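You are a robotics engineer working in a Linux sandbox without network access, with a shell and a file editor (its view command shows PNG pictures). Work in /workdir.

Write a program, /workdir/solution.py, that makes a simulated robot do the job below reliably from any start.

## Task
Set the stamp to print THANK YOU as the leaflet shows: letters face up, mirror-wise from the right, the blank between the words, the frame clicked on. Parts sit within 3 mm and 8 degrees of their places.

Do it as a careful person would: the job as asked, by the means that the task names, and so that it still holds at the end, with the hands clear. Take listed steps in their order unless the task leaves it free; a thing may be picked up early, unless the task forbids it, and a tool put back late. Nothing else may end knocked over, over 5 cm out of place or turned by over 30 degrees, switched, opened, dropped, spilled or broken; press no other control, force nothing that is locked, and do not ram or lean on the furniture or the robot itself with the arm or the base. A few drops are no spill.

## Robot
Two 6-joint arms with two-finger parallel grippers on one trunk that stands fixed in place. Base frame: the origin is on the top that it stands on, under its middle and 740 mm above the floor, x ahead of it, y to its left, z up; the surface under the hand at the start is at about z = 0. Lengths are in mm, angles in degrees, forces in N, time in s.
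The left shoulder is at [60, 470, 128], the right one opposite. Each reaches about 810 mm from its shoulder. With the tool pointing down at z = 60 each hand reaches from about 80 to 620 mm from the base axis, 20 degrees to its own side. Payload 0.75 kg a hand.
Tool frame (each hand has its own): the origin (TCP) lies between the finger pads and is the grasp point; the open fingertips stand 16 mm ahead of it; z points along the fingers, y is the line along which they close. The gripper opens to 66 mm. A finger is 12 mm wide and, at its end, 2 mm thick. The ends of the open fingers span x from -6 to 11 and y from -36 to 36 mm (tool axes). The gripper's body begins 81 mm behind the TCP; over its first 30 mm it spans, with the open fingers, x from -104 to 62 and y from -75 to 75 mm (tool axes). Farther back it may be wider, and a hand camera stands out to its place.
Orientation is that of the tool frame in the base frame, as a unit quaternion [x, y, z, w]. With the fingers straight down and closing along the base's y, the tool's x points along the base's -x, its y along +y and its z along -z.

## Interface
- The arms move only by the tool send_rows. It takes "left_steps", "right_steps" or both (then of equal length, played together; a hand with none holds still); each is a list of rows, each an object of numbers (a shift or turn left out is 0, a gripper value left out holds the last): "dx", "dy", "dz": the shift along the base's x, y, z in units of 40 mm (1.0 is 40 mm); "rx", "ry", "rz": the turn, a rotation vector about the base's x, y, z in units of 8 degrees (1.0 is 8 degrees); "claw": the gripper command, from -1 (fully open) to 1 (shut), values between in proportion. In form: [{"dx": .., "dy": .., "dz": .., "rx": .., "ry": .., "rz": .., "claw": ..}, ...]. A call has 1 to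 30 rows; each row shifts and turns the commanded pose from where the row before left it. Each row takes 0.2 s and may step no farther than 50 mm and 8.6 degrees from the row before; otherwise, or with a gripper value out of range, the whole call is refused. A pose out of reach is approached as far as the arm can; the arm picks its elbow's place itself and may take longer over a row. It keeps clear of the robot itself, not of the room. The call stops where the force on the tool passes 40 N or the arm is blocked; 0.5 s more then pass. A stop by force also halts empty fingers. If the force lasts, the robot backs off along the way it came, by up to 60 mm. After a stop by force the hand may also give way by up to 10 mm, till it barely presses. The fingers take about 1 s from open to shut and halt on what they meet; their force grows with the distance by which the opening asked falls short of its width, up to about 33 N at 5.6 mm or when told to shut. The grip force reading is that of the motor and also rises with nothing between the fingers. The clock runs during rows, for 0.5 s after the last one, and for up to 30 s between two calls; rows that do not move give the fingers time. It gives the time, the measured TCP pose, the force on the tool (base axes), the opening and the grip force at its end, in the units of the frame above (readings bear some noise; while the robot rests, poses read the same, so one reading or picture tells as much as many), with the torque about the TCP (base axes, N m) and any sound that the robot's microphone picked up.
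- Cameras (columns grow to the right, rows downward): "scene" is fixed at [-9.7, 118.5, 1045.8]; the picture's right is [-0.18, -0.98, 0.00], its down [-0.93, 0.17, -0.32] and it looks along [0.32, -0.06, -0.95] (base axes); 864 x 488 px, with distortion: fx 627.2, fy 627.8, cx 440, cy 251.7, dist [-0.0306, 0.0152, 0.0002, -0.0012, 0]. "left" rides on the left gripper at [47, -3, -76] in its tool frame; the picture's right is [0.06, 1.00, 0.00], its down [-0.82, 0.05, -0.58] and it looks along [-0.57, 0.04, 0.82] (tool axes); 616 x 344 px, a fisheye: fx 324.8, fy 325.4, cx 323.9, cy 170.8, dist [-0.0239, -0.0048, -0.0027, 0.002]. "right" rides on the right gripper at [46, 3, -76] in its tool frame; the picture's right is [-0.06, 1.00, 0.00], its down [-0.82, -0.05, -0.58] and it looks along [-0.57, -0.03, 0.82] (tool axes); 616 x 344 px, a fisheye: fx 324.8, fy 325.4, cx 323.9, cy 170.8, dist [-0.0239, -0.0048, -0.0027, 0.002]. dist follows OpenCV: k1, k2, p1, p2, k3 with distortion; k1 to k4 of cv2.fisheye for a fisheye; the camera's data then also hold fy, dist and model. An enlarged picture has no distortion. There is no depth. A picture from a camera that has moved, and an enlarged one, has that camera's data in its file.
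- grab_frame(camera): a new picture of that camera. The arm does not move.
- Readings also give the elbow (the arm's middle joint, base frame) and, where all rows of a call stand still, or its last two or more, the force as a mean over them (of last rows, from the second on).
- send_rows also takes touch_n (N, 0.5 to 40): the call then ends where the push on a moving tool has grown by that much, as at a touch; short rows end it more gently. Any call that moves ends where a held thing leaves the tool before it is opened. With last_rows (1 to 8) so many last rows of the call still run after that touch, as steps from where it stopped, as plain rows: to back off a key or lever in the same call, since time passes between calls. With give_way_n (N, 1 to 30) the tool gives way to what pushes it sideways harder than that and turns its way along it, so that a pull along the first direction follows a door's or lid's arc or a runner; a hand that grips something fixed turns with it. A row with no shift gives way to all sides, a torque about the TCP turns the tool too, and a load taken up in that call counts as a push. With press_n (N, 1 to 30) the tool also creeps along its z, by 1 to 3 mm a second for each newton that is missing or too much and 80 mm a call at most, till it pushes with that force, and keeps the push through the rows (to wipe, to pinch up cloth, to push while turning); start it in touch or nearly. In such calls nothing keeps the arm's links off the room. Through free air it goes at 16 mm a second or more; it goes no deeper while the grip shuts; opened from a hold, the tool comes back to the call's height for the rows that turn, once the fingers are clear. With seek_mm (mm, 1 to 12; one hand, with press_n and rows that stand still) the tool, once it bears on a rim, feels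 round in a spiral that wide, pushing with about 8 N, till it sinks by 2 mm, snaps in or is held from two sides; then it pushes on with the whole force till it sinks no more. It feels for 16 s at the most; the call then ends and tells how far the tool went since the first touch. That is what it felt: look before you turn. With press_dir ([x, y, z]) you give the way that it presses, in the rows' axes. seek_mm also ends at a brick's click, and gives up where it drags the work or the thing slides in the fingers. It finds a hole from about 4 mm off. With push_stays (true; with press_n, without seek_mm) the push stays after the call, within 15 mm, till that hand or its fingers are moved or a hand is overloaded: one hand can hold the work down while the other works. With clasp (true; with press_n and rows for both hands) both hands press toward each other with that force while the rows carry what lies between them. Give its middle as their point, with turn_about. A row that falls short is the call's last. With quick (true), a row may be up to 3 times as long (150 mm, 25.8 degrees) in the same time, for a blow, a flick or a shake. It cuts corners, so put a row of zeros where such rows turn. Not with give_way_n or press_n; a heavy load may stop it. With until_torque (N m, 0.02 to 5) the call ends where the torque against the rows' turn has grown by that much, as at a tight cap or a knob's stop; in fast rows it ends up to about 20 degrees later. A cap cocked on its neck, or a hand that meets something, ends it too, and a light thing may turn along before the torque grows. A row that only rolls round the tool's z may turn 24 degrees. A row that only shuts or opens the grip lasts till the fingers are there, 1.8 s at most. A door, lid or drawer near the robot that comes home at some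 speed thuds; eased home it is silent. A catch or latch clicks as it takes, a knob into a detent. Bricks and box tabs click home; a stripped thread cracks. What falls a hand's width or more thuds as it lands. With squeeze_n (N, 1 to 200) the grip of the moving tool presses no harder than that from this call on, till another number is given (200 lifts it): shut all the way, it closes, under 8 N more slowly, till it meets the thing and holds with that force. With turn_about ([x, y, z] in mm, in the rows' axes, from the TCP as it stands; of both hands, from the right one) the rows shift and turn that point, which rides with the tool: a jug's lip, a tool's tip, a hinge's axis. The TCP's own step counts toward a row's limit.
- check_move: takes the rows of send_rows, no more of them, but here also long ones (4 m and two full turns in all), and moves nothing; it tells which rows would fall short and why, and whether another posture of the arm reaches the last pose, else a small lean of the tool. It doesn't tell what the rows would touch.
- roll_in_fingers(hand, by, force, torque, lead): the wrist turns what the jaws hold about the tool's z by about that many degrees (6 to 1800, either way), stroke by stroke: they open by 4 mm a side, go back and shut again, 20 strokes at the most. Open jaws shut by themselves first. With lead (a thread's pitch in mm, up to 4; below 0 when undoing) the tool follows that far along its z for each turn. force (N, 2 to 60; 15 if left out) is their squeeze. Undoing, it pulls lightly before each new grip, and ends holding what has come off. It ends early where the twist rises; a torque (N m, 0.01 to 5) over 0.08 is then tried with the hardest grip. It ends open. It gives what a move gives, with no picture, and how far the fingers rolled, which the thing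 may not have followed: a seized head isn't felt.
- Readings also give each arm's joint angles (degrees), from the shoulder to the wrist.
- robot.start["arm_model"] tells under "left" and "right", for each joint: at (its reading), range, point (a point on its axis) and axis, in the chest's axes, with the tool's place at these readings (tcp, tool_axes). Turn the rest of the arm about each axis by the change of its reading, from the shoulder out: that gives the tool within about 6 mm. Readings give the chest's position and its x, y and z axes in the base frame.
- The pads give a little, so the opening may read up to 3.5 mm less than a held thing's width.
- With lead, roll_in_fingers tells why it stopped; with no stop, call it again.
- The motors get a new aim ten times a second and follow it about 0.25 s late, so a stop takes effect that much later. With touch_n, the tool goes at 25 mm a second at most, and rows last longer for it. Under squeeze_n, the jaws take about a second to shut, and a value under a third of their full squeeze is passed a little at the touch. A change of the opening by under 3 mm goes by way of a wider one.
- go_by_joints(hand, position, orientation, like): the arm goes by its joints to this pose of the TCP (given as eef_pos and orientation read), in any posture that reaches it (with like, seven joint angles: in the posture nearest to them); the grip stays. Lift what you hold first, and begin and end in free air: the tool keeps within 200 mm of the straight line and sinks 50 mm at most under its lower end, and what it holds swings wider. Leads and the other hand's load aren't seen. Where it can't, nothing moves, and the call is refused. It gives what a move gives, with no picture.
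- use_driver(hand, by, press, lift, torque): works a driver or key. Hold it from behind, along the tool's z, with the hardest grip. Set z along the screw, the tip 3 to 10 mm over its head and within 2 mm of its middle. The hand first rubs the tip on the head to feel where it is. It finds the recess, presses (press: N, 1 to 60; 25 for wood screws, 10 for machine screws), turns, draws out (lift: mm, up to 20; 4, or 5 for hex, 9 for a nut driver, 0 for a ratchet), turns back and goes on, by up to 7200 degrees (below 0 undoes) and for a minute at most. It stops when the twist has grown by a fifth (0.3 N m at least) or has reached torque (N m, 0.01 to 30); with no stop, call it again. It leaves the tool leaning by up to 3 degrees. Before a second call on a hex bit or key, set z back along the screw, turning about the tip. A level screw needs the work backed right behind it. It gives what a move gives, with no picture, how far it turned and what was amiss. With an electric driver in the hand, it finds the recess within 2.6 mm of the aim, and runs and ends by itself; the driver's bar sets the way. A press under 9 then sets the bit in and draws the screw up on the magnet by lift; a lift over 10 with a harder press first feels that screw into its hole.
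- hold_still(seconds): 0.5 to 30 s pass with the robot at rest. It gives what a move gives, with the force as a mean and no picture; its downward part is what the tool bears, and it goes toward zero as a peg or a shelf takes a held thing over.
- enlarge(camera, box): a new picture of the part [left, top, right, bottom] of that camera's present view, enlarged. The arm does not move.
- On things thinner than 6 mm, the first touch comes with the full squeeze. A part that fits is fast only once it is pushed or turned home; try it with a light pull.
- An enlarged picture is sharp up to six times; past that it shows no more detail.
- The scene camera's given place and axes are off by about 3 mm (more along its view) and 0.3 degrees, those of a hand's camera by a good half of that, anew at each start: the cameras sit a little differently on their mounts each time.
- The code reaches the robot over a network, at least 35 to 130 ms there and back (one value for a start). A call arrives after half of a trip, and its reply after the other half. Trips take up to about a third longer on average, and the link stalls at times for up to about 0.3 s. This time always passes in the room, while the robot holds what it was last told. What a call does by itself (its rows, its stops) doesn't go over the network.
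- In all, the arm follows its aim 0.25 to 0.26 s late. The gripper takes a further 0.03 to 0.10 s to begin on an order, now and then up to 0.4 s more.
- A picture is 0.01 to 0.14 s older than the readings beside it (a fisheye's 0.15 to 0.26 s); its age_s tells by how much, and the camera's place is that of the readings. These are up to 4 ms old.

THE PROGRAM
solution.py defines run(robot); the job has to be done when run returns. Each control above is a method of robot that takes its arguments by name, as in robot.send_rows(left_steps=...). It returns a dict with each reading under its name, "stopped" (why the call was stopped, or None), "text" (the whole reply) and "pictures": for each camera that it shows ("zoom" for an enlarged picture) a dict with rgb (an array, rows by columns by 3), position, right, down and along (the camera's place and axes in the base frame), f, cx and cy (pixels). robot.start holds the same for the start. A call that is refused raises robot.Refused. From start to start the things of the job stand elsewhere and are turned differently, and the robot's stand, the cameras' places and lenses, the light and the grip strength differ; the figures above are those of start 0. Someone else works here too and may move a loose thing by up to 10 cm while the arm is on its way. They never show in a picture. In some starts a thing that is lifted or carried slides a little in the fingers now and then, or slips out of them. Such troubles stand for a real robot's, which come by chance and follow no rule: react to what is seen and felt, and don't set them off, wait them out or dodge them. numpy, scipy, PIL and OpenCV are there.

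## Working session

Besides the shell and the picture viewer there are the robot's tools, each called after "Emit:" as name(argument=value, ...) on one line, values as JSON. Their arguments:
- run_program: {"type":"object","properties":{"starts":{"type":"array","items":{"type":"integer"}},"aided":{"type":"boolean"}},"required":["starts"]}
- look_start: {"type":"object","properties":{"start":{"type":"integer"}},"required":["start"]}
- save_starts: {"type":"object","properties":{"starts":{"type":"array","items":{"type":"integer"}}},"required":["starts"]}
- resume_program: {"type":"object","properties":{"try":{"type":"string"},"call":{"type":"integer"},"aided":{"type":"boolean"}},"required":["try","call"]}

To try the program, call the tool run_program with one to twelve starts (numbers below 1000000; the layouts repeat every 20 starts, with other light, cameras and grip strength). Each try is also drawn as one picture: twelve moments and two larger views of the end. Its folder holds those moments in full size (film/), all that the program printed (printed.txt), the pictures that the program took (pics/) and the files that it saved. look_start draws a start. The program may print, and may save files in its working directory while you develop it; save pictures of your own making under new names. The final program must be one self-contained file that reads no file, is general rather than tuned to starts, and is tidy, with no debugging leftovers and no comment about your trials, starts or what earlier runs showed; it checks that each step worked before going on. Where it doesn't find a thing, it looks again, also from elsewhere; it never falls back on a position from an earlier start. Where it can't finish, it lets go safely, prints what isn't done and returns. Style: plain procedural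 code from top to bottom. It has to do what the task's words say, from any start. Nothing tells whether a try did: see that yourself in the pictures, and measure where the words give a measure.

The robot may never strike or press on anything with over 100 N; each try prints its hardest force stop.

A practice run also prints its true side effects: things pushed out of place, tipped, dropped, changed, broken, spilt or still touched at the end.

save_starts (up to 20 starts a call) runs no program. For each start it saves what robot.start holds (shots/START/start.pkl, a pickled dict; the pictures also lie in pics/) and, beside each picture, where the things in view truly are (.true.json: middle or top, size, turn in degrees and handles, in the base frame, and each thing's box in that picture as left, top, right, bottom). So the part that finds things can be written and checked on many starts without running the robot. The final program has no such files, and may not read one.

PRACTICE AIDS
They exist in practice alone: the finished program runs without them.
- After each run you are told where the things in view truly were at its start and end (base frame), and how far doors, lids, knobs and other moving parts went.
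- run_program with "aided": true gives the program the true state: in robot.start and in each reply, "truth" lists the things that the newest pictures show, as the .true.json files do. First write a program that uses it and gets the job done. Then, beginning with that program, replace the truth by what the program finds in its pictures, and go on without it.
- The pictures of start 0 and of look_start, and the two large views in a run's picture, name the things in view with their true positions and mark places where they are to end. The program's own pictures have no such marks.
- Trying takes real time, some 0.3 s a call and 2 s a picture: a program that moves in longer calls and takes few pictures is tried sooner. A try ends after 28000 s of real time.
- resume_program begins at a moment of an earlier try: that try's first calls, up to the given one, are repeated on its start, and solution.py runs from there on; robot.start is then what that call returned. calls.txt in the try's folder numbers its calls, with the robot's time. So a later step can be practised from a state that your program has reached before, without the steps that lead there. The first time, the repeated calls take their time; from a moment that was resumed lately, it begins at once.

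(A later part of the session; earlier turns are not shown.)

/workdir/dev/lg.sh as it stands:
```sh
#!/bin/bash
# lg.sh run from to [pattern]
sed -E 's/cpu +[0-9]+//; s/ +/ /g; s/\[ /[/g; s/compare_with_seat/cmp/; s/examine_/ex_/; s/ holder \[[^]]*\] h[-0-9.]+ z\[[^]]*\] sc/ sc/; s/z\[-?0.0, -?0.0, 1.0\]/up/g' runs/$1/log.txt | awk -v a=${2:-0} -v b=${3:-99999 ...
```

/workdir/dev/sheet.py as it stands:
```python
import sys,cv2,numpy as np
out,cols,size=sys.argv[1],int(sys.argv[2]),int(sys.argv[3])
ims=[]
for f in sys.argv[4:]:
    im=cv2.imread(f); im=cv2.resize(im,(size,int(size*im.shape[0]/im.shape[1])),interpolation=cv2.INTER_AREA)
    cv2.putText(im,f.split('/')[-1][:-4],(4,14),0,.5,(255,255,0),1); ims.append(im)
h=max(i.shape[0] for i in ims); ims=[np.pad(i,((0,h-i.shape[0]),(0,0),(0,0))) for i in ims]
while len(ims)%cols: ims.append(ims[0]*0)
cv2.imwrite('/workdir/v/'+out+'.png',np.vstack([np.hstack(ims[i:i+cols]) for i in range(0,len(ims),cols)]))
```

Emit:
run_program(starts=[52,53,54,55,56,57,58,59,60,61,62,63], aided=false)

```text
start 52: the program ran to its end; ended at 416 s after 213 calls; force stops 0; side effects: none; picture: runs/015_start52/film.png
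truly, at the start (base frame, mm): letter holder middle [177.0, 2.0, 22.0], turned 132.0 degrees; letter t block middle [370.0, 138.0, 24.0], turned -9.0 degrees; letter h block middle [306.0, 183.0, 24.0], turned 36.0 degrees; letter a block middle [189.0, -334.0, 15.0], turned 29.0 degrees; letter n block middle [370.0, 274.0, 24.0], turned 118.0 degrees; letter k block middle [289.0, -323.0, 24.0], turned -172.0 degrees; blank spacer block middle [374.0, 338.0, 13.0], turned 104.0 degrees; letter y block middle [438.0, -54.0, 24.0], turned 14.0 degrees; letter o block middle [324.0, -21.0, 24.0], turned 12.0 degrees; letter u block middle [221.0, 229.0, 24.0], turned -92.0 degrees; retaining frame middle [385.0, -25.0, 20.0], turned -90.0 degrees; stamp project board middle [340.0, -25.0, 9.0], turned -90.0 degrees; letter l block middle [340.0, -235.0, 24.0], turned 94.0 degrees; letter s block middle [275.0, 235.0, 24.0], turned -99.0 degrees; letter e block middle [275.0, -285.0, 24.0], turned -84.0 degrees; stamp leaflet middle [593.0, -141.0, 133.0], turned -90.0 degrees
truly, at the end (base frame, mm): letter holder middle [177.0, 3.0, 22.0], turned 132.0 degrees; letter t block middle [119.0, 53.0, 31.0], turned 132.0 degrees; letter h block middle [132.0, 39.0, 32.0], turned 132.0 degrees; letter a block middle [144.0, 25.0, 33.0], turned 132.0 degrees; letter n block middle [157.0, 11.0, 33.0], turned -48.0 degrees; letter k block middle [170.0, -3.0, 34.0], turned 132.0 degrees; blank spacer block middle [183.0, -17.0, 34.0], turned 132.0 degrees; letter y block middle [195.0, -31.0, 36.0], turned 132.0 degrees; letter o block middle [208.0, -44.0, 37.0], turned 133.0 degrees; letter u block middle [221.0, -58.0, 38.0], turned 132.0 degrees; retaining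 frame middle [170.0, -3.0, 35.0], turned 132.0 degrees; teal t-shirt middle [360.0, -528.0, 36.0], its own corners (two of the hem, then the upper outer ends) [[355.0, -449.0, 5.0], [363.0, -521.0, 5.0], [261.0, -577.0, 5.0], [436.0, -473.0, 5.0]], the middle of its top edge [336.0, -612.0, 9.0], 20% lying open; shirt basket middle [350.0, -525.0, 25.0], turned -180.0 degrees; letter e block middle [275.0, -285.0, 24.0], turned -84.0 degrees; letter s block middle [275.0, 235.0, 24.0], turned -99.0 degrees; letter l block middle [340.0, -235.0, 24.0], turned 94.0 degrees
The stamp is set to THANK YOU and the frame is clicked on.
time 416.0 calls 213 cpu 97

start 53: the program ran to its end; ended at 532 s after 260 calls; force stops 0; side effects: none; picture: runs/015_start53/film.png
truly, at the start (base frame, mm): letter holder middle [239.0, -98.0, 25.0], turned -178.0 degrees; letter t block middle [399.0, -264.0, 24.0], turned 47.0 degrees; letter h block middle [89.0, 103.0, 15.0], turned -103.0 degrees; letter a block middle [412.0, -189.0, 24.0], turned 89.0 degrees; letter n block middle [361.0, 211.0, 24.0], turned -138.0 degrees; letter k block middle [195.0, -10.0, 7.0], turned -76.0 degrees; blank spacer block middle [149.0, 231.0, 13.0], turned -15.0 degrees; letter y block middle [445.0, 163.0, 24.0], turned -87.0 degrees; letter o block middle [435.0, -231.0, 24.0], turned 22.0 degrees; letter u block middle [304.0, 128.0, 24.0], turned 72.0 degrees; retaining frame middle [385.0, -25.0, 20.0], turned -90.0 degrees; letter s block middle [275.0, 235.0, 24.0], turned -99.0 degrees; letter l block middle [340.0, -235.0, 24.0], turned 94.0 degrees; stamp project board middle [340.0, -25.0, 9.0], turned -90.0 degrees; letter e block middle [275.0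, -285.0, 24.0], turned -84.0 degrees; stamp leaflet middle [605.0, 90.0, 133.0], turned -97.0 degrees
truly, at the end (base frame, mm): letter holder middle [239.0, -98.0, 25.0], turned -178.0 degrees; letter t block middle [164.0, -108.0, 38.0], turned -178.0 degrees; letter h block middle [183.0, -108.0, 38.0], turned -178.0 degrees; letter a block middle [202.0, -106.0, 38.0], turned -178.0 degrees; letter n block middle [220.0, -106.0, 38.0], turned 2.0 degrees; letter k block middle [239.0, -105.0, 38.0], turned -178.0 degrees; blank spacer block middle [258.0, -105.0, 36.0], turned -178.0 degrees; letter y block middle [276.0, -105.0, 38.0], turned -178.0 degrees; letter o block middle [296.0, -104.0, 38.0], turned 2.0 degrees; letter u block middle [314.0, -103.0, 38.0], turned -178.0 degrees; retaining frame middle [239.0, -106.0, 38.0], turned 2.0 degrees; teal t-shirt middle [360.0, -528.0, 36.0], its own corners (two of the hem, then the upper outer ends) [[355.0, -449.0, 5.0], [363.0, -521.0, 5.0], [261.0, -577.0, 5.0], [436.0, -473.0, 5.0]], the middle of its top edge [336.0, -612.0, 9.0], 20% lying open; shirt basket middle [350.0, -525.0, 25.0], turned -180.0 degrees; letter e block middle [275.0, -285.0, 24.0], turned -84.0 degrees; letter s block middle [275.0, 235.0, 24.0], turned -99.0 degrees; letter l block middle [340.0, -235.0, 24.0], turned 94.0 degrees
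The stamp is set to THANK YOU and the frame is clicked on.
time 531.8 calls 260 cpu 122

start 54: the program ran to its end; ended at 434 s after 232 calls; force stops 0; side effects: none; picture: runs/015_start54/film.png
truly, at the start (base frame, mm): letter holder middle [282.0, -25.0, 25.0], turned -90.0 degrees; letter t block middle [383.0, 118.0, 24.0], turned -64.0 degrees; letter h block middle [373.0, 305.0, 7.0], turned 23.0 degrees; letter a block middle [235.0, -296.0, 24.0], turned -9.0 degrees; letter n block middle [336.0, 234.0, 24.0], turned -64.0 degrees; letter k block middle [412.0, -235.0, 24.0], turned 157.0 degrees; blank spacer block middle [441.0, 141.0, 22.0], turned -73.0 degrees; letter y block middle [167.0, -9.0, 15.0], turned -102.0 degrees; letter o block middle [435.0, -127.0, 24.0], turned 157.0 degrees; letter u block middle [206.0, 174.0, 15.0], turned -113.0 degrees; retaining frame middle [385.0, -25.0, 20.0], turned -90.0 degrees; stamp project board middle [340.0, -25.0, 9.0], turned -90.0 degrees; letter s block middle [275.0, 235.0, 24.0], turned -99.0 degrees; letter l block middle [340.0, -235.0, 24.0], turned 94.0 degrees; letter e block middle [275.0, -285.0, 24.0], turned -84.0 degrees; stamp leaflet middle [599.0, -122.0, 133.0], turned -89.0 degrees
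truly, at the end (base frame, mm): letter holder middle [281.0, -25.0, 25.0], turned -90.0 degrees; letter t block middle [289.0, -100.0, 38.0], turned -90.0 degrees; letter h block middle [289.0, -81.0, 38.0], turned -90.0 degrees; letter a block middle [289.0, -62.0, 38.0], turned -89.0 degrees; letter n block middle [289.0, -44.0, 38.0], turned -90.0 degrees; letter k block middle [289.0, -25.0, 38.0], turned -90.0 degrees; blank spacer block middle [289.0, -6.0, 36.0], turned 90.0 degrees; letter y block middle [288.0, 13.0, 38.0], turned -90.0 degrees; letter o block middle [288.0, 32.0, 38.0], turned -89.0 degrees; letter u block middle [288.0, 50.0, 38.0], turned -89.0 degrees; retaining frame middle [289.0, -25.0, 38.0], turned -90.0 degrees; teal t-shirt middle [359.0, -528.0, 36.0], its own corners (two of the hem, then the upper outer ends) [[355.0, -449.0, 5.0], [363.0, -521.0, 5.0], [261.0, -577.0, 5.0], [436.0, -473.0, 5.0]], the middle of its top edge [336.0, -612.0, 9.0], 20% lying open; shirt basket middle [350.0, -525.0, 25.0], turned -180.0 degrees; letter e block middle [275.0, -285.0, 24.0], turned -84.0 degrees; letter s block middle [275.0, 235.0, 24.0], turned -99.0 degrees; letter l block middle [340.0, -235.0, 24.0], turned 94.0 degrees
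The stamp is set to THANK YOU and the frame is clicked on.
time 434.3 calls 232 cpu 107

start 55: the program ran to its end; ended at 541 s after 258 calls; force stops 0; side effects: none; picture: runs/015_start55/film.png
truly, at the start (base frame, mm): letter holder middle [213.0, 35.0, 24.0], turned 0.0 degrees; letter t block middle [392.0, 117.0, 24.0], turned 114.0 degrees; letter h block middle [267.0, -135.0, 24.0], turned -105.0 degrees; letter a block middle [221.0, -172.0, 24.0], turned 154.0 degrees; letter n block middle [437.0, 116.0, 24.0], turned 8.0 degrees; letter k block middle [413.0, -171.0, 24.0], turned 141.0 degrees; blank spacer block middle [405.0, 291.0, 22.0], turned 106.0 degrees; letter y block middle [256.0, -66.0, 24.0], turned 13.0 degrees; letter o block middle [174.0, -233.0, 10.0], turned -91.0 degrees; letter u block middle [432.0, -38.0, 24.0], turned 14.0 degrees; retaining frame middle [386.0, -17.0, 20.0], turned -91.0 degrees; letter l block middle [336.0, -226.0, 24.0], turned 93.0 degrees; letter s block middle [282.0, 245.0, 24.0], turned -100.0 degrees; letter e block middle [270.0, -274.0, 24.0], turned -85.0 degrees; stamp project board middle [341.0, -16.0, 9.0], turned -91.0 degrees; stamp leaflet middle [606.0, 60.0, 133.0], turned -83.0 degrees
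truly, at the end (base frame, mm): letter holder middle [175.0, -37.0, 22.0], turned -43.0 degrees; letter t block middle [234.0, -83.0, 38.0], turned -45.0 degrees; letter h block middle [220.0, -70.0, 38.0], turned -43.0 degrees; letter a block middle [206.0, -57.0, 37.0], turned -43.0 degrees; letter n block middle [193.0, -44.0, 36.0], turned 137.0 degrees; letter k block middle [180.0, -31.0, 35.0], turned -43.0 degrees; blank spacer block middle [166.0, -18.0, 33.0], turned 137.0 degrees; letter y block middle [152.0, -5.0, 33.0], turned -43.0 degrees; letter o block middle [138.0, 8.0, 32.0], turned 137.0 degrees; letter u block middle [125.0, 20.0, 31.0], turned -43.0 degrees; retaining frame middle [179.0, -31.0, 36.0], turned 137.0 degrees; teal t-shirt middle [359.0, -528.0, 36.0], its own corners (two of the hem, then the upper outer ends) [[355.0, -449.0, 5.0], [363.0, -521.0, 5.0], [261.0, -577.0, 5.0], [436.0, -473.0, 5.0]], the middle of its top edge [336.0, -612.0, 9.0], 20% lying open; shirt basket middle [350.0, -525.0, 25.0], turned -180.0 degrees; letter e block middle [270.0, -274.0, 24.0], turned -85.0 degrees; letter s block middle [282.0, 245.0, 24.0], turned -100.0 degrees; letter l block middle [336.0, -226.0, 24.0], turned 93.0 degrees
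Looking again: the holder is not where it was
The stamp is set to THANK YOU and the frame is clicked on.
time 541.3 calls 258 cpu 137

start 56: the program ran to its end; ended at 459 s after 252 calls; force stops 0; side effects: none; picture: runs/015_start56/film.png
truly, at the start (base frame, mm): letter holder middle [216.0, -32.0, 25.0], turned -6.0 degrees; letter t block middle [179.0, -122.0, 15.0], turned -145.0 degrees; letter h block middle [255.0, 90.0, 24.0], turned 175.0 degrees; letter a block middle [447.0, -90.0, 24.0], turned -52.0 degrees; letter n block middle [268.0, 280.0, 24.0], turned -115.0 degrees; letter k block middle [378.0, -309.0, 24.0], turned -84.0 degrees; blank spacer block middle [445.0, 52.0, 22.0], turned -77.0 degrees; letter y block middle [393.0, 221.0, 24.0], turned 99.0 degrees; letter o block middle [261.0, -373.0, 15.0], turned 79.0 degrees; letter u block middle [373.0, 160.0, 24.0], turned -21.0 degrees; retaining frame middle [385.0, -25.0, 20.0], turned -90.0 degrees; letter s block middle [275.0, 235.0, 24.0], turned -99.0 degrees; letter l block middle [340.0, -235.0, 24.0], turned 94.0 degrees; stamp project board middle [340.0, -25.0, 9.0], turned -90.0 degrees; letter e block middle [275.0, -285.0, 24.0], turned -84.0 degrees; stamp leaflet middle [614.0, -31.0, 133.0], turned -94.0 degrees
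truly, at the end (base frame, mm): letter holder middle [215.0, -31.0, 25.0], turned -6.0 degrees; letter t block middle [289.0, -32.0, 43.0], turned -6.0 degrees; letter h block middle [271.0, -30.0, 42.0], turned -6.0 degrees; letter a block middle [252.0, -28.0, 40.0], turned -6.0 degrees; letter n block middle [233.0, -25.0, 39.0], turned 174.0 degrees; letter k block middle [215.0, -24.0, 37.0], turned -6.0 degrees; blank spacer block middle [197.0, -22.0, 34.0], turned -7.0 degrees; letter y block middle [178.0, -20.0, 34.0], turned -7.0 degrees; letter o block middle [159.0, -17.0, 33.0], turned -7.0 degrees; letter u block middle [140.0, -15.0, 31.0], turned -6.0 degrees; retaining frame middle [215.0, -23.0, 38.0], turned 174.0 degrees; teal t-shirt middle [360.0, -528.0, 36.0], its own corners (two of the hem, then the upper outer ends) [[355.0, -449.0, 5.0], [363.0, -521.0, 5.0], [261.0, -577.0, 5.0], [436.0, -473.0, 5.0]], the middle of its top edge [336.0, -612.0, 9.0], 20% lying open; shirt basket middle [350.0, -525.0, 25.0], turned -180.0 degrees; letter e block middle [275.0, -285.0, 24.0], turned -84.0 degrees; letter l block middle [340.0, -235.0, 24.0], turned 94.0 degrees; letter s block middle [275.0, 235.0, 24.0], turned -99.0 degrees
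The stamp is set to THANK YOU and the frame is clicked on.
time 458.6 calls 252 cpu 119

start 57: the program ran to its end; ended at 459 s after 232 calls; force stops 0; side effects: none; picture: runs/015_start57/film.png
truly, at the start (base frame, mm): letter holder middle [269.0, -118.0, 25.0], turned -96.0 degrees; letter t block middle [190.0, -169.0, 15.0], turned 161.0 degrees; letter h block middle [227.0, 162.0, 24.0], turned 19.0 degrees; letter a block middle [437.0, -247.0, 24.0], turned 123.0 degrees; letter n block middle [428.0, 217.0, 24.0], turned -74.0 degrees; letter k block middle [229.0, 20.0, 24.0], turned -115.0 degrees; blank spacer block middle [339.0, 347.0, 13.0], turned 173.0 degrees; letter y block middle [425.0, 133.0, 24.0], turned -79.0 degrees; letter o block middle [236.0, -333.0, 24.0], turned -44.0 degrees; letter u block middle [457.0, -60.0, 24.0], turned 46.0 degrees; retaining frame middle [385.0, -34.0, 20.0], turned -90.0 degrees; letter s block middle [272.0, 225.0, 24.0], turned -99.0 degrees; stamp project board middle [340.0, -35.0, 9.0], turned -90.0 degrees; letter l block middle [341.0, -245.0, 24.0], turned 94.0 degrees; letter e block middle [277.0, -295.0, 24.0], turned -84.0 degrees; stamp leaflet middle [623.0, -37.0, 133.0], turned -88.0 degrees
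truly, at the end (base frame, mm): letter holder middle [269.0, -119.0, 25.0], turned -96.0 degrees; letter t block middle [268.0, -194.0, 38.0], turned -96.0 degrees; letter h block middle [270.0, -175.0, 38.0], turned -96.0 degrees; letter a block middle [273.0, -157.0, 38.0], turned -96.0 degrees; letter n block middle [275.0, -138.0, 38.0], turned 84.0 degrees; letter k block middle [277.0, -119.0, 38.0], turned -96.0 degrees; blank spacer block middle [279.0, -101.0, 36.0], turned 83.0 degrees; letter y block middle [281.0, -82.0, 38.0], turned -96.0 degrees; letter o block middle [283.0, -63.0, 38.0], turned -96.0 degrees; letter u block middle [285.0, -45.0, 38.0], turned -96.0 degrees; retaining frame middle [277.0, -119.0, 38.0], turned 84.0 degrees; teal t-shirt middle [360.0, -528.0, 36.0], its own corners (two of the hem, then the upper outer ends) [[355.0, -449.0, 5.0], [363.0, -521.0, 5.0], [261.0, -577.0, 5.0], [436.0, -473.0, 5.0]], the middle of its top edge [336.0, -612.0, 9.0], 20% lying open; shirt basket middle [350.0, -525.0, 25.0], turned -180.0 degrees; letter e block middle [277.0, -295.0, 24.0], turned -84.0 degrees; letter l block middle [341.0, -245.0, 24.0], turned 94.0 degrees; letter s block middle [272.0, 225.0, 24.0], turned -99.0 degrees
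The stamp is set to THANK YOU and the frame is clicked on.
time 459.1 calls 232 cpu 137

start 58: the program ran to its end; ended at 575 s after 275 calls; force stops 0; side effects: none; picture: runs/015_start58/film.png
truly, at the start (base frame, mm): letter holder middle [217.0, -21.0, 25.0], turned -123.0 degrees; letter t block middle [207.0, -322.0, 15.0], turned -98.0 degrees; letter h block middle [434.0, 28.0, 24.0], turned -109.0 degrees; letter a block middle [286.0, -367.0, 7.0], turned -1.0 degrees; letter n block middle [432.0, 98.0, 24.0], turned 166.0 degrees; letter k block middle [95.0, -146.0, 15.0], turned -138.0 degrees; blank spacer block middle [338.0, 349.0, 13.0], turned -96.0 degrees; letter y block middle [190.0, 138.0, 15.0], turned -90.0 degrees; letter o block middle [274.0, -234.0, 24.0], turned 133.0 degrees; letter u block middle [393.0, 141.0, 24.0], turned -154.0 degrees; retaining frame middle [385.0, -25.0, 20.0], turned -90.0 degrees; stamp project board middle [340.0, -25.0, 9.0], turned -90.0 degrees; letter l block middle [340.0, -235.0, 24.0], turned 94.0 degrees; letter s block middle [275.0, 235.0, 24.0], turned -99.0 degrees; letter e block middle [275.0, -285.0, 24.0], turned -84.0 degrees; stamp leaflet middle [615.0, -91.0, 133.0], turned -87.0 degrees
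truly, at the end (base frame, mm): letter holder middle [217.0, -20.0, 25.0], turned -123.0 degrees; letter t block middle [182.0, -88.0, 38.0], turned -123.0 degrees; letter h block middle [193.0, -72.0, 38.0], turned -123.0 degrees; letter a block middle [203.0, -56.0, 38.0], turned -123.0 degrees; letter n block middle [213.0, -40.0, 38.0], turned 57.0 degrees; letter k block middle [223.0, -25.0, 38.0], turned -123.0 degrees; blank spacer block middle [234.0, -9.0, 36.0], turned -123.0 degrees; letter y block middle [244.0, 7.0, 38.0], turned -123.0 degrees; letter o block middle [254.0, 23.0, 38.0], turned -123.0 degrees; letter u block middle [264.0, 39.0, 38.0], turned -123.0 degrees; retaining frame middle [224.0, -25.0, 38.0], turned 57.0 degrees; teal t-shirt middle [360.0, -528.0, 36.0], its own corners (two of the hem, then the upper outer ends) [[355.0, -449.0, 5.0], [363.0, -521.0, 5.0], [261.0, -577.0, 5.0], [436.0, -473.0, 5.0]], the middle of its top edge [336.0, -612.0, 9.0], 20% lying open; shirt basket middle [350.0, -525.0, 25.0], turned -180.0 degrees; letter e block middle [275.0, -285.0, 24.0], turned -84.0 degrees; letter l block middle [340.0, -235.0, 24.0], turned 94.0 degrees; letter s block middle [275.0, 235.0, 24.0], turned -99.0 degrees
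The stamp is set to THANK YOU and the frame is clicked on.
time 574.8 calls 275 cpu 145

start 59: the program ran to its end; ended at 477 s after 237 calls; force stops 0; side effects: none; picture: runs/015_start59/film.png
truly, at the start (base frame, mm): letter holder middle [282.0, -25.0, 25.0], turned -90.0 degrees; letter t block middle [208.0, -47.0, 15.0], turned 168.0 degrees; letter h block middle [125.0, 220.0, 15.0], turned 159.0 degrees; letter a block middle [375.0, -171.0, 24.0], turned -48.0 degrees; letter n block middle [196.0, 133.0, 7.0], turned -112.0 degrees; letter k block middle [434.0, 27.0, 24.0], turned 152.0 degrees; blank spacer block middle [418.0, 306.0, 7.0], turned -124.0 degrees; letter y block middle [427.0, 245.0, 24.0], turned 13.0 degrees; letter o block middle [451.0, -146.0, 24.0], turned 58.0 degrees; letter u block middle [338.0, 321.0, 15.0], turned 99.0 degrees; retaining frame middle [385.0, -25.0, 20.0], turned -90.0 degrees; stamp project board middle [340.0, -25.0, 9.0], turned -90.0 degrees; letter s block middle [275.0, 235.0, 24.0], turned -99.0 degrees; letter l block middle [340.0, -235.0, 24.0], turned 94.0 degrees; stamp leaflet middle [609.0, -28.0, 133.0], turned -87.0 degrees; letter e block middle [275.0, -285.0, 24.0], turned -84.0 degrees
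truly, at the end (base frame, mm): letter holder middle [282.0, -25.0, 25.0], turned -90.0 degrees; letter t block middle [290.0, -100.0, 38.0], turned -90.0 degrees; letter h block middle [290.0, -81.0, 38.0], turned -90.0 degrees; letter a block middle [290.0, -62.0, 38.0], turned -91.0 degrees; letter n block middle [290.0, -43.0, 38.0], turned -90.0 degrees; letter k block middle [290.0, -24.0, 38.0], turned -90.0 degrees; blank spacer block middle [290.0, -6.0, 36.0], turned -90.0 degrees; letter y block middle [290.0, 13.0, 38.0], turned -90.0 degrees; letter o block middle [290.0, 31.0, 38.0], turned 90.0 degrees; letter u block middle [290.0, 51.0, 38.0], turned -90.0 degrees; retaining frame middle [290.0, -25.0, 38.0], turned -90.0 degrees; teal t-shirt middle [360.0, -528.0, 36.0], its own corners (two of the hem, then the upper outer ends) [[355.0, -449.0, 5.0], [363.0, -521.0, 5.0], [261.0, -577.0, 5.0], [436.0, -473.0, 5.0]], the middle of its top edge [336.0, -612.0, 9.0], 20% lying open; shirt basket middle [350.0, -525.0, 25.0], turned -180.0 degrees; letter e block middle [275.0, -285.0, 24.0], turned -84.0 degrees; letter s block middle [275.0, 235.0, 24.0], turned -99.0 degrees; letter l block middle [340.0, -235.0, 24.0], turned 94.0 degrees
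The stamp is set to THANK YOU and the frame is clicked on.
time 476.9 calls 237 cpu 121

start 60: the program ran to its end; ended at 545 s after 261 calls; force stops 0; side effects: none; picture: runs/015_start60/film.png
truly, at the start (base frame, mm): letter holder middle [239.0, -110.0, 25.0], turned -7.0 degrees; letter h block middle [312.0, 344.0, 15.0], turned 133.0 degrees; letter a block middle [433.0, -15.0, 24.0], turned -4.0 degrees; letter n block middle [317.0, 85.0, 24.0], turned -31.0 degrees; letter k block middle [356.0, -318.0, 24.0], turned -60.0 degrees; blank spacer block middle [280.0, 16.0, 22.0], turned -100.0 degrees; letter y block middle [482.0, -88.0, 7.0], turned 157.0 degrees; letter o block middle [459.0, 20.0, 24.0], turned 100.0 degrees; letter u block middle [237.0, 192.0, 24.0], turned -34.0 degrees; retaining frame middle [385.0, -25.0, 20.0], turned -90.0 degrees; letter s block middle [275.0, 235.0, 24.0], turned -99.0 degrees; letter l block middle [340.0, -235.0, 24.0], turned 94.0 degrees; stamp project board middle [340.0, -25.0, 9.0], turned -90.0 degrees; letter e block middle [275.0, -285.0, 24.0], turned -84.0 degrees; stamp leaflet middle [618.0, -96.0, 133.0], turned -89.0 degrees
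truly, at the end (base frame, mm): letter holder middle [239.0, -110.0, 25.0], turned -7.0 degrees; letter t block middle [314.0, -111.0, 38.0], turned -7.0 degrees; letter h block middle [295.0, -109.0, 38.0], turned -7.0 degrees; letter a block middle [277.0, -107.0, 38.0], turned -7.0 degrees; letter n block middle [258.0, -104.0, 38.0], turned -7.0 degrees; letter k block middle [239.0, -102.0, 38.0], turned -7.0 degrees; blank spacer block middle [221.0, -100.0, 36.0], turned 173.0 degrees; letter y block middle [202.0, -98.0, 38.0], turned -7.0 degrees; letter o block middle [183.0, -95.0, 38.0], turned 173.0 degrees; letter u block middle [165.0, -93.0, 38.0], turned -7.0 degrees; retaining frame middle [240.0, -102.0, 38.0], turned -7.0 degrees; teal t-shirt middle [359.0, -528.0, 36.0], its own corners (two of the hem, then the upper outer ends) [[355.0, -449.0, 5.0], [363.0, -521.0, 5.0], [261.0, -577.0, 5.0], [436.0, -473.0, 5.0]], the middle of its top edge [336.0, -612.0, 9.0], 20% lying open; shirt basket middle [350.0, -525.0, 25.0], turned -180.0 degrees; letter e block middle [275.0, -285.0, 24.0], turned -84.0 degrees; letter s block middle [275.0, 235.0, 24.0], turned -99.0 degrees; letter l block middle [340.0, -235.0, 24.0], turned 94.0 degrees
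Looking again: there is no way to grip the block
The stamp is set to THANK YOU and the frame is clicked on.
time 545.0 calls 261 cpu 153

start 61: the program ran to its end; ended at 423 s after 217 calls; force stops 0; side effects: none; picture: runs/015_start61/film.png
truly, at the start (base frame, mm): letter holder middle [192.0, 35.0, 23.0], turned 21.0 degrees; letter t block middle [159.0, -288.0, 15.0], turned -122.0 degrees; letter h block middle [299.0, 152.0, 24.0], turned -168.0 degrees; letter a block middle [149.0, -72.0, 15.0], turned 24.0 degrees; letter n block middle [374.0, 156.0, 24.0], turned 142.0 degrees; letter k block middle [429.0, -238.0, 24.0], turned 175.0 degrees; blank spacer block middle [228.0, 226.0, 22.0], turned 43.0 degrees; letter y block middle [281.0, -117.0, 24.0], turned 171.0 degrees; letter o block middle [234.0, -185.0, 24.0], turned -62.0 degrees; letter u block middle [417.0, 241.0, 24.0], turned -129.0 degrees; retaining frame middle [385.0, -25.0, 20.0], turned -90.0 degrees; letter s block middle [275.0, 235.0, 24.0], turned -99.0 degrees; stamp project board middle [340.0, -25.0, 9.0], turned -90.0 degrees; letter l block middle [340.0, -235.0, 24.0], turned 94.0 degrees; letter e block middle [275.0, -285.0, 24.0], turned -84.0 degrees; stamp leaflet middle [601.0, 71.0, 133.0], turned -92.0 degrees
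truly, at the end (base frame, mm): letter holder middle [192.0, 36.0, 23.0], turned 22.0 degrees; letter t block middle [258.0, 70.0, 40.0], turned 22.0 degrees; letter h block middle [240.0, 64.0, 39.0], turned 22.0 degrees; letter a block middle [223.0, 57.0, 38.0], turned 21.0 degrees; letter n block middle [206.0, 50.0, 37.0], turned -158.0 degrees; letter k block middle [188.0, 43.0, 35.0], turned 21.0 degrees; blank spacer block middle [171.0, 36.0, 33.0], turned 22.0 degrees; letter y block middle [153.0, 29.0, 33.0], turned 22.0 degrees; letter o block middle [136.0, 23.0, 32.0], turned -158.0 degrees; letter u block middle [118.0, 16.0, 31.0], turned 21.0 degrees; retaining frame middle [188.0, 43.0, 36.0], turned -158.0 degrees; teal t-shirt middle [360.0, -528.0, 36.0], its own corners (two of the hem, then the upper outer ends) [[355.0, -449.0, 5.0], [363.0, -521.0, 5.0], [261.0, -577.0, 5.0], [436.0, -473.0, 5.0]], the middle of its top edge [336.0, -612.0, 9.0], 20% lying open; shirt basket middle [350.0, -525.0, 25.0], turned -180.0 degrees; letter e block middle [275.0, -285.0, 24.0], turned -84.0 degrees; letter s block middle [275.0, 235.0, 24.0], turned -99.0 degrees; letter l block middle [340.0, -235.0, 24.0], turned 94.0 degrees
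The stamp is set to THANK YOU and the frame is clicked on.
time 422.5 calls 217 cpu 99

start 62: the program ran to its end; ended at 645 s after 309 calls; force stops 0; side effects: none; picture: runs/015_start62/film.png
truly, at the start (base frame, mm): letter holder middle [233.0, -55.0, 25.0], turned 18.0 degrees; letter t block middle [243.0, -249.0, 24.0], turned -97.0 degrees; letter h block middle [340.0, 226.0, 24.0], turned 66.0 degrees; letter a block middle [238.0, -160.0, 24.0], turned 171.0 degrees; letter n block middle [173.0, 78.0, 7.0], turned -35.0 degrees; letter k block middle [314.0, -379.0, 15.0], turned -148.0 degrees; blank spacer block middle [236.0, 323.0, 13.0], turned -130.0 degrees; letter y block middle [296.0, -162.0, 24.0], turned 30.0 degrees; letter o block middle [431.0, -198.0, 24.0], turned -109.0 degrees; letter u block middle [360.0, 131.0, 24.0], turned -6.0 degrees; retaining frame middle [385.0, -25.0, 20.0], turned -90.0 degrees; letter s block middle [275.0, 235.0, 24.0], turned -99.0 degrees; stamp project board middle [340.0, -25.0, 9.0], turned -90.0 degrees; letter l block middle [340.0, -235.0, 24.0], turned 94.0 degrees; letter e block middle [275.0, -285.0, 24.0], turned -84.0 degrees; stamp leaflet middle [609.0, -88.0, 133.0], turned -88.0 degrees
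truly, at the end (base frame, mm): letter holder middle [231.0, -54.0, 25.0], turned 17.0 degrees; letter t block middle [301.0, -25.0, 38.0], turned 17.0 degrees; letter h block middle [283.0, -30.0, 38.0], turned 17.0 degrees; letter a block middle [265.0, -36.0, 38.0], turned 17.0 degrees; letter n block middle [247.0, -41.0, 38.0], turned -163.0 degrees; letter k block middle [229.0, -47.0, 38.0], turned 17.0 degrees; blank spacer block middle [211.0, -52.0, 36.0], turned -163.0 degrees; letter y block middle [193.0, -58.0, 38.0], turned 17.0 degrees; letter o block middle [175.0, -63.0, 38.0], turned -163.0 degrees; letter u block middle [157.0, -69.0, 38.0], turned 17.0 degrees; retaining frame middle [229.0, -47.0, 38.0], turned -163.0 degrees; teal t-shirt middle [360.0, -528.0, 36.0], its own corners (two of the hem, then the upper outer ends) [[355.0, -449.0, 5.0], [363.0, -521.0, 5.0], [261.0, -577.0, 5.0], [436.0, -473.0, 5.0]], the middle of its top edge [336.0, -612.0, 9.0], 20% lying open; shirt basket middle [350.0, -525.0, 25.0], turned -180.0 degrees; letter e block middle [275.0, -285.0, 24.0], turned -84.0 degrees; letter s block middle [275.0, 235.0, 24.0], turned -99.0 degrees; letter l block middle [340.0, -235.0, 24.0], turned 94.0 degrees
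Looking again: the block is not where it was
Looking again: there is no way to grip the block
The stamp is set to THANK YOU and the frame is clicked on.
time 645.1 calls 309 cpu 215

start 63: the program ran to its end; ended at 515 s after 248 calls; force stops 0; side effects: none; picture: runs/015_start63/film.png
truly, at the start (base frame, mm): letter holder middle [243.0, 44.0, 25.0], turned 170.0 degrees; letter t block middle [383.0, -297.0, 24.0], turned -45.0 degrees; letter h block middle [192.0, -54.0, 7.0], turned 52.0 degrees; letter a block middle [379.0, -227.0, 24.0], turned -177.0 degrees; letter n block middle [412.0, 94.0, 24.0], turned 43.0 degrees; letter k block middle [453.0, -3.0, 24.0], turned -52.0 degrees; blank spacer block middle [376.0, 239.0, 22.0], turned -118.0 degrees; letter y block middle [168.0, 170.0, 15.0], turned -128.0 degrees; letter o block middle [183.0, -218.0, 10.0], turned -93.0 degrees; letter u block middle [228.0, -136.0, 24.0], turned -125.0 degrees; retaining frame middle [389.0, -36.0, 20.0], turned -90.0 degrees; letter s block middle [277.0, 223.0, 24.0], turned -99.0 degrees; letter l block middle [345.0, -247.0, 24.0], turned 94.0 degrees; stamp project board middle [344.0, -37.0, 9.0], turned -90.0 degrees; letter e block middle [281.0, -297.0, 24.0], turned -84.0 degrees; stamp leaflet middle [587.0, -19.0, 133.0], turned -92.0 degrees
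truly, at the end (base frame, mm): letter holder middle [243.0, 44.0, 25.0], turned 170.0 degrees; letter t block middle [167.0, 49.0, 38.0], turned 170.0 degrees; letter h block middle [186.0, 46.0, 38.0], turned 170.0 degrees; letter a block middle [204.0, 43.0, 38.0], turned 170.0 degrees; letter n block middle [223.0, 40.0, 38.0], turned -10.0 degrees; letter k block middle [241.0, 35.0, 38.0], turned 169.0 degrees; blank spacer block middle [260.0, 32.0, 36.0], turned 170.0 degrees; letter y block middle [278.0, 29.0, 38.0], turned 170.0 degrees; letter o block middle [296.0, 26.0, 38.0], turned -10.0 degrees; letter u block middle [315.0, 22.0, 38.0], turned 169.0 degrees; retaining frame middle [241.0, 36.0, 38.0], turned 170.0 degrees; teal t-shirt middle [360.0, -528.0, 36.0], its own corners (two of the hem, then the upper outer ends) [[355.0, -449.0, 5.0], [363.0, -521.0, 5.0], [261.0, -577.0, 5.0], [436.0, -473.0, 5.0]], the middle of its top edge [336.0, -612.0, 9.0], 20% lying open; shirt basket middle [350.0, -525.0, 25.0], turned -180.0 degrees; letter e block middle [281.0, -297.0, 24.0], turned -84.0 degrees; letter l block middle [345.0, -247.0, 24.0], turned 94.0 degrees; letter s block middle [277.0, 223.0, 24.0], turned -99.0 degrees
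The stamp is set to THANK YOU and the frame is clicked on.
time 515.3 calls 248 cpu 128
```

```bash
cd /workdir && python dev/stats.py 015; for s in 55 60 62; do echo == $s; grep -E -B7 -A3 MISHAP runs/015_start$s/log.txt | sed -E 's/cpu +[0-9]+//; s/ +/ /g' | cut -c1-170; done
```

```text
52 T2/3 H1/2 A1/2 N2/3 K3/3 b1/2 Y2/3 O1/2 U1/2 f2/3 snap
53 T3/4 H1/2 A2/3 >N N1/2 ? ? >K K1/2 >b b1/2 >Y Y3/4 O1/2 U1/2 f4/5 snap
54 T2/3 ? ? >H H2/2 A1/2 N5/6 K1/2 b1/2 Y2/4 O1/2 U1/2 f2/2 snap
55 T3/5 H4/6 A1/2 N1/2 K1/2 b2/3 Y1/2 ? >O O2/2 U1/2 MISHAP >f f2/3 snap
56 T1/2 H8/12 A1/2 N1/2 K1/2 b3/4 Y7/10 O2/2 U2/3 f2/3 conf[ 0.5  0.4  2.1 -0.4 -0.3  0.2] snap
57 T1/2 >H H1/2 A1/2 ? ? S N1/2 K1/2 b1/2 Y1/2 O1/2 U2/3 f2/3 snap
58 T3/4 H1/2 ? >A >A A1/2 N1/2 K1/2 b4/4 Y3/3 O2/2 U5/7 f1/2 conf[ 0.2 -0.4 11.2  0.5  3.4  0.4] f4/4 snap
59 T2/3 H2/2 A1/2 ? >N N2/2 K2/3 ? >b b1/2 Y2/2 O1/2 U2/3 f2/2 snap
60 T1/2 >H H1/2 A1/2 >N N2/3 K2/3 b1/2 ? MISHAP ? >Y >Y Y1/2 O1/2 U1/2 f1/2 conf[-0.9  0.2  2.3  0.6  0.1 -0.1] snap
61 T2/3 H2/3 A2/3 N2/3 K3/3 b3/3 Y2/3 O1/2 U3/4 f1/2 snap
62 T3/3 H2/3 A1/2 ? ? MISHAP ? MISHAP ? ? >N N1/2 K3/3 b6/3 Y2/3 O6/5 U8/9 f1/2 conf[ 0.5  0.4  2.3  0.1 -0.2 -0.1] snap
63 T1/2 ? ? >H H2/3 A4/4 N1/2 K1/2 ? b1/2 Y2/3 >O O1/2 U3/4 f1/2 snap
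== 55
[213 433.6s ] = plan_move right cost 31 seat True grip [-6.3 0. 7.5] h-0.0 z[0.21, -0.0, -0.98] tool [389.9 -16.7 31.2] h88.3 z[0.01, 0.21, -0.98] -> [211.1 47.3 49.6] h-
[216 444.2s ] = approach [-0.9 -0.2 -0.8]
[217 444.2s ] = examine_frame frame [388.9 -13.2 22.6] h88.3 z[-0.02, -0.0, 1.0] cl0.00 sc0.00
[218 446.9s ] = approach [ 0. -0.4 -1.9]
[219 448.3s ] = grasp True open 39.0 held [ 0.8 0. -1.8 -0.2 0.4 0.2]
[219 448.3s ] insert 
[221 458.9s ] = approach [ 0.8 -0.6 0.8]
[222 458.9s ] MISHAP the holder is not where it was
[222 458.9s ] recover 
[225 469.3s ] survey 
[228 469.3s ] holder [183.5 -23.2 32.7] h-43.9 z[-0.07, -0.0, 1.0]
== 60
[140 282.6s ] = compare_with_seat err [-0. 0.3 6.8 0.3 0.2 0. ] held [-0.6 -0.3 -0.1 0.4 0.4 -0.2] holder [ 242.1 -105. 34.4] h-7.3 z[-0.0, 0.01, 1.0] sc [0.79, 0.87, 0.8
[143 286.8s ] = insert True
[144 286.8s ] = confirm_seat [ 0.5 -0.5 0.1 -0. -1.2 -0.4] seated ('T', 'H', 'A', 'N', 'K', 'blank') sc [0.78, 0.78, 0.91]
[144 286.8s ] inspect None [ 473.7 -100.7 7.2] h4.6 z[0.78, 0.63, 0.0] cl0.00 sc0.96
[146 289.4s ] = examine_block None [472.5 -97.5 6.4] h-171.9 z[0.77, 0.63, -0.04] cl0.00 sc0.88 bias [-0.4 -0.8 1.3 1.3 -1.8 -0. ]
[146 289.4s ] move_on None [472.5 -97.5 6.4] h-171.9 z[0.77, 0.63, -0.04] cl0.00 sc0.88
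[146 289.4s ] = plan_move None
[146 289.4s ] MISHAP there is no way to grip the block
[146 289.4s ] recover 
[149 303.3s ] survey 
[161 303.3s ] holder [ 242.1 -104.9 35.4] h-7.2 z[-0.01, 0.01, 1.0]
== 62
[ 83 172.4s ] = examine_block None [288.1 -59.3 15.2] h18.7 z[-0.33, -0.22, 0.92] cl0.00 sc0.77 bias [ 0.3 -1.3 1.5 1.6 -1.7 3.8]
[ 83 172.4s ] inspect blank [233.9 321. 0. ] h49.6 z[-0.0, -0.0, 1.0] cl0.64 sc0.83
[ 87 182.3s ] = examine_block blank [236.1 323.8 0.6] h49.6 z[-0.0, 0.0, 1.0] cl1.00 sc0.65 bias [ 2.5 0.4 -0.1 -3.9 -1.5 2.6]
[ 87 182.3s ] move_on None [288.1 -59.3 15.2] h18.7 z[-0.33, -0.22, 0.92] cl0.00 sc0.77
[ 87 182.3s ] = plan_move right cost 19 seat False grip [ 0. 3. 32.] h-90.0 z[0.0, 0.0, -1.0] tool [276.6 -63.4 44.9] h-69.2 z[0.33, 0.22, -0.92] -> [ 184.7 -208. 32. ] h
[ 90 195.5s ] = approach [ 0.4 -0.6 -0.9]
[ 91 195.5s ] = examine_block None bias [ 0.3 -1.3 1.5 1.6 -1.7 3.8]
[ 91 195.5s ] MISHAP the block is not where it was
[ 91 195.5s ] recover 
[ 94 203.7s ] survey 
[109 203.7s ] holder [227.6 -49.4 35.1] h18.2 z[-0.01, 0.0, 1.0]
--
[109 203.7s ] Y [ 293.9 -164.5 9. ] h30.0 z[-0.0, -0.0, 1.0] cl1.00 sc1.17
[109 203.7s ] S [272.9 232.6 9. ] h-99.3 z[-0.0, -0.0, 1.0] cl1.00 sc1.20
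[109 203.7s ] = survey 
[109 203.7s ] inspect None [283.4 -63.9 9. ] h19.4 z[0.0, -0.0, 1.0] cl0.00 sc0.80
[111 235.3s ] = examine_block None [273.8 -62.6 45. ] h108.7 z[0.24, 0.04, -0.97] cl0.00 sc0.69 bias [ 0.3 -1.3 1.5 1.6 -1.7 3.8]
[111 235.3s ] move_on None [273.8 -62.6 45. ] h108.7 z[0.24, 0.04, -0.97] cl0.00 sc0.69
[111 235.3s ] = plan_move None
[111 235.3s ] MISHAP there is no way to grip the block
[111 235.3s ] recover 
[114 247.3s ] survey 
[129 247.3s ] holder [227.7 -49.4 35.1] h18.2 z[-0.01, 0.0, 1.0]
```

```bash
cd /workdir && bash dev/lg.sh 015_start62 76 150 | grep -v approach | head -50; cd runs/015_start62; ls o08* o09* o11* ; python ../../dev/sheet.py a 3 480 o083_exam.jpg o091_exam.jpg o111_exam.jpg ../015_start60/o146_exam.jpg $(ls ../015_start60/o1[67]*exam.jpg | head -2)
```

```text
[77 166.7s ] = cmp err [-0.4 0.5 5. -0.3 -0.1 -0.1] held [0.5 -0.1 -2.2 0. 0.6 0.2] sc [0.78, 0.71, 0.71]
[80 170.8s ] = insert True
[81 170.8s ] = confirm_seat [0.1 -0.3 -0. 0.1 -0.1 -0.2] seated ('T', 'H', 'A') sc [0.72, 0.72, 0.8]
[81 170.8s ] inspect None [283.4 -64. 9. ] h20.4 up cl0.00 sc0.83
[83 172.4s ] = ex_block None [288.1 -59.3 15.2] h18.7 z[-0.33, -0.22, 0.92] cl0.00 sc0.77 bias [0.3 -1.3 1.5 1.6 -1.7 3.8]
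[83 172.4s ] inspect blank [233.9 321. 0. ] h49.6 up cl0.64 sc0.83
[87 182.3s ] = ex_block blank [236.1 323.8 0.6] h49.6 up cl1.00 sc0.65 bias [2.5 0.4 -0.1 -3.9 -1.5 2.6]
[87 182.3s ] move_on None [288.1 -59.3 15.2] h18.7 z[-0.33, -0.22, 0.92] cl0.00 sc0.77
[87 182.3s ] = plan_move right cost 19 seat False grip [0. 3. 32.] h-90.0 z[0.0, 0.0, -1.0] tool [276.6 -63.4 44.9] h-69.2 z[0.33, 0.22, -0.92] -> [184.7 -208. 32. ] h180.0 z[0.0, 0.0, -1.0]
[91 195.5s ] = ex_block None bias [0.3 -1.3 1.5 1.6 -1.7 3.8]
[91 195.5s ] MISHAP the block is not where it was
[91 195.5s ] recover 
[94 203.7s ] survey 
[109 203.7s ] holder [227.6 -49.4 35.1] h18.2 z[-0.01, 0.0, 1.0]
[109 203.7s ] frame frame [382.8 -27.5 23.4] h90.1 up cl0.00 sc0.00
[109 203.7s ] None [283.4 -63.9 9. ] h19.4 up cl0.00 sc0.80
[109 203.7s ] inspect None [283.4 -63.9 9. ] h19.4 up cl0.00 sc0.80
[111 235.3s ] = ex_block None [273.8 -62.6 45. ] h108.7 z[0.24, 0.04, -0.97] cl0.00 sc0.69 bias [0.3 -1.3 1.5 1.6 -1.7 3.8]
[111 235.3s ] move_on None [273.8 -62.6 45. ] h108.7 z[0.24, 0.04, -0.97] cl0.00 sc0.69
[111 235.3s ] = plan_move None
[111 235.3s ] MISHAP there is no way to grip the block
[111 235.3s ] recover 
[114 247.3s ] survey 
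[129 247.3s ] holder [227.7 -49.4 35.1] h18.2 z[-0.01, 0.0, 1.0]
[129 247.3s ] frame frame [382.8 -27.5 23.4] h90.1 up cl0.00 sc0.00
[129 247.3s ] None [283.3 -64. 9. ] h19.3 up cl0.00 sc0.83
[129 247.3s ] None [184.9 74.5 7.2] h94.8 z[-1.0, 0.09, 0.0] cl0.00 sc0.81
[129 247.3s ] inspect None [283.3 -64. 9. ] h19.3 up cl0.00 sc0.83
[131 282.2s ] = ex_block None [257. -67.6 45.1] h108.5 z[0.06, -0.06, -1.0] cl0.00 sc0.67 bias [0.3 -1.3 1.5 1.6 -1.7 3.8]
[131 282.2s ] inspect None [184.9 74.5 7.2] h94.8 z[-1.0, 0.09, 0.0] cl0.00 sc0.81
[135 293.5s ] = ex_block N [184.1 77. 7.7] h178.1 z[-0.99, 0.1, 0.01] cl1.00 sc0.95 bias [2.6 0.7 -0.4 -4.2 -1.4 2.3]
[135 293.5s ] move_on N [184.1 77. 7.7] h178.1 z[-0.99, 0.1, 0.01] cl1.00 sc0.95
[135 293.5s ] = plan_move left cost 107 seat False grip [-11.1 0. 32.9] h180.0 z[0.87, 0.0, -0.5] tool [151.5 80.4 19.1] h-6.0 z[0.49, -0.05, -0.87] -> [150.9 41. 36.7] h60.0 z[-0.35, -0.6, 
[138 311.2s ] = ex_block N [184.2 77.1 7.1] h-157.6 z[-0.99, 0.11, 0.02] cl1.00 sc0.81 bias [2.7 0.9 -0.5 -4.7 -1.1 2.3]
[140 317.9s ] = grasp True open 13.8 held [-1.7 -0.1 0.4 0.1 -0.3 -0.1]
[140 317.9s ] set_down [147.2 34.7 0. ] h-120.0 up
[145 329.0s ] move_on N [147.2 34.7 0. ] h-120.0 up cl1.00 sc0.81
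[145 329.0s ] = plan_move right cost 11 seat True grip [3. 0. 32.2] h180.0 z[0.0, 0.0, -1.0] tool [145.7 32.1 32.2] h60.0 z[0.0, 0.0, -1.0] -> [248.2 -42.5 55.4] h-161.8 z[0.01, -0.0, -1.0]
[150 344.4s ] = ex_block N [157.8 36.9 1.1] h-117.9 up cl1.00 sc1.09 bias [0.3 -0.9 1.4 1.6 -1.7 3.8]
o081_conf.jpg
o083_exam.jpg
o087_exam.jpg
o091_exam.jpg
o091_mishap.jpg
o111_exam.jpg
o111_mishap.jpg
```

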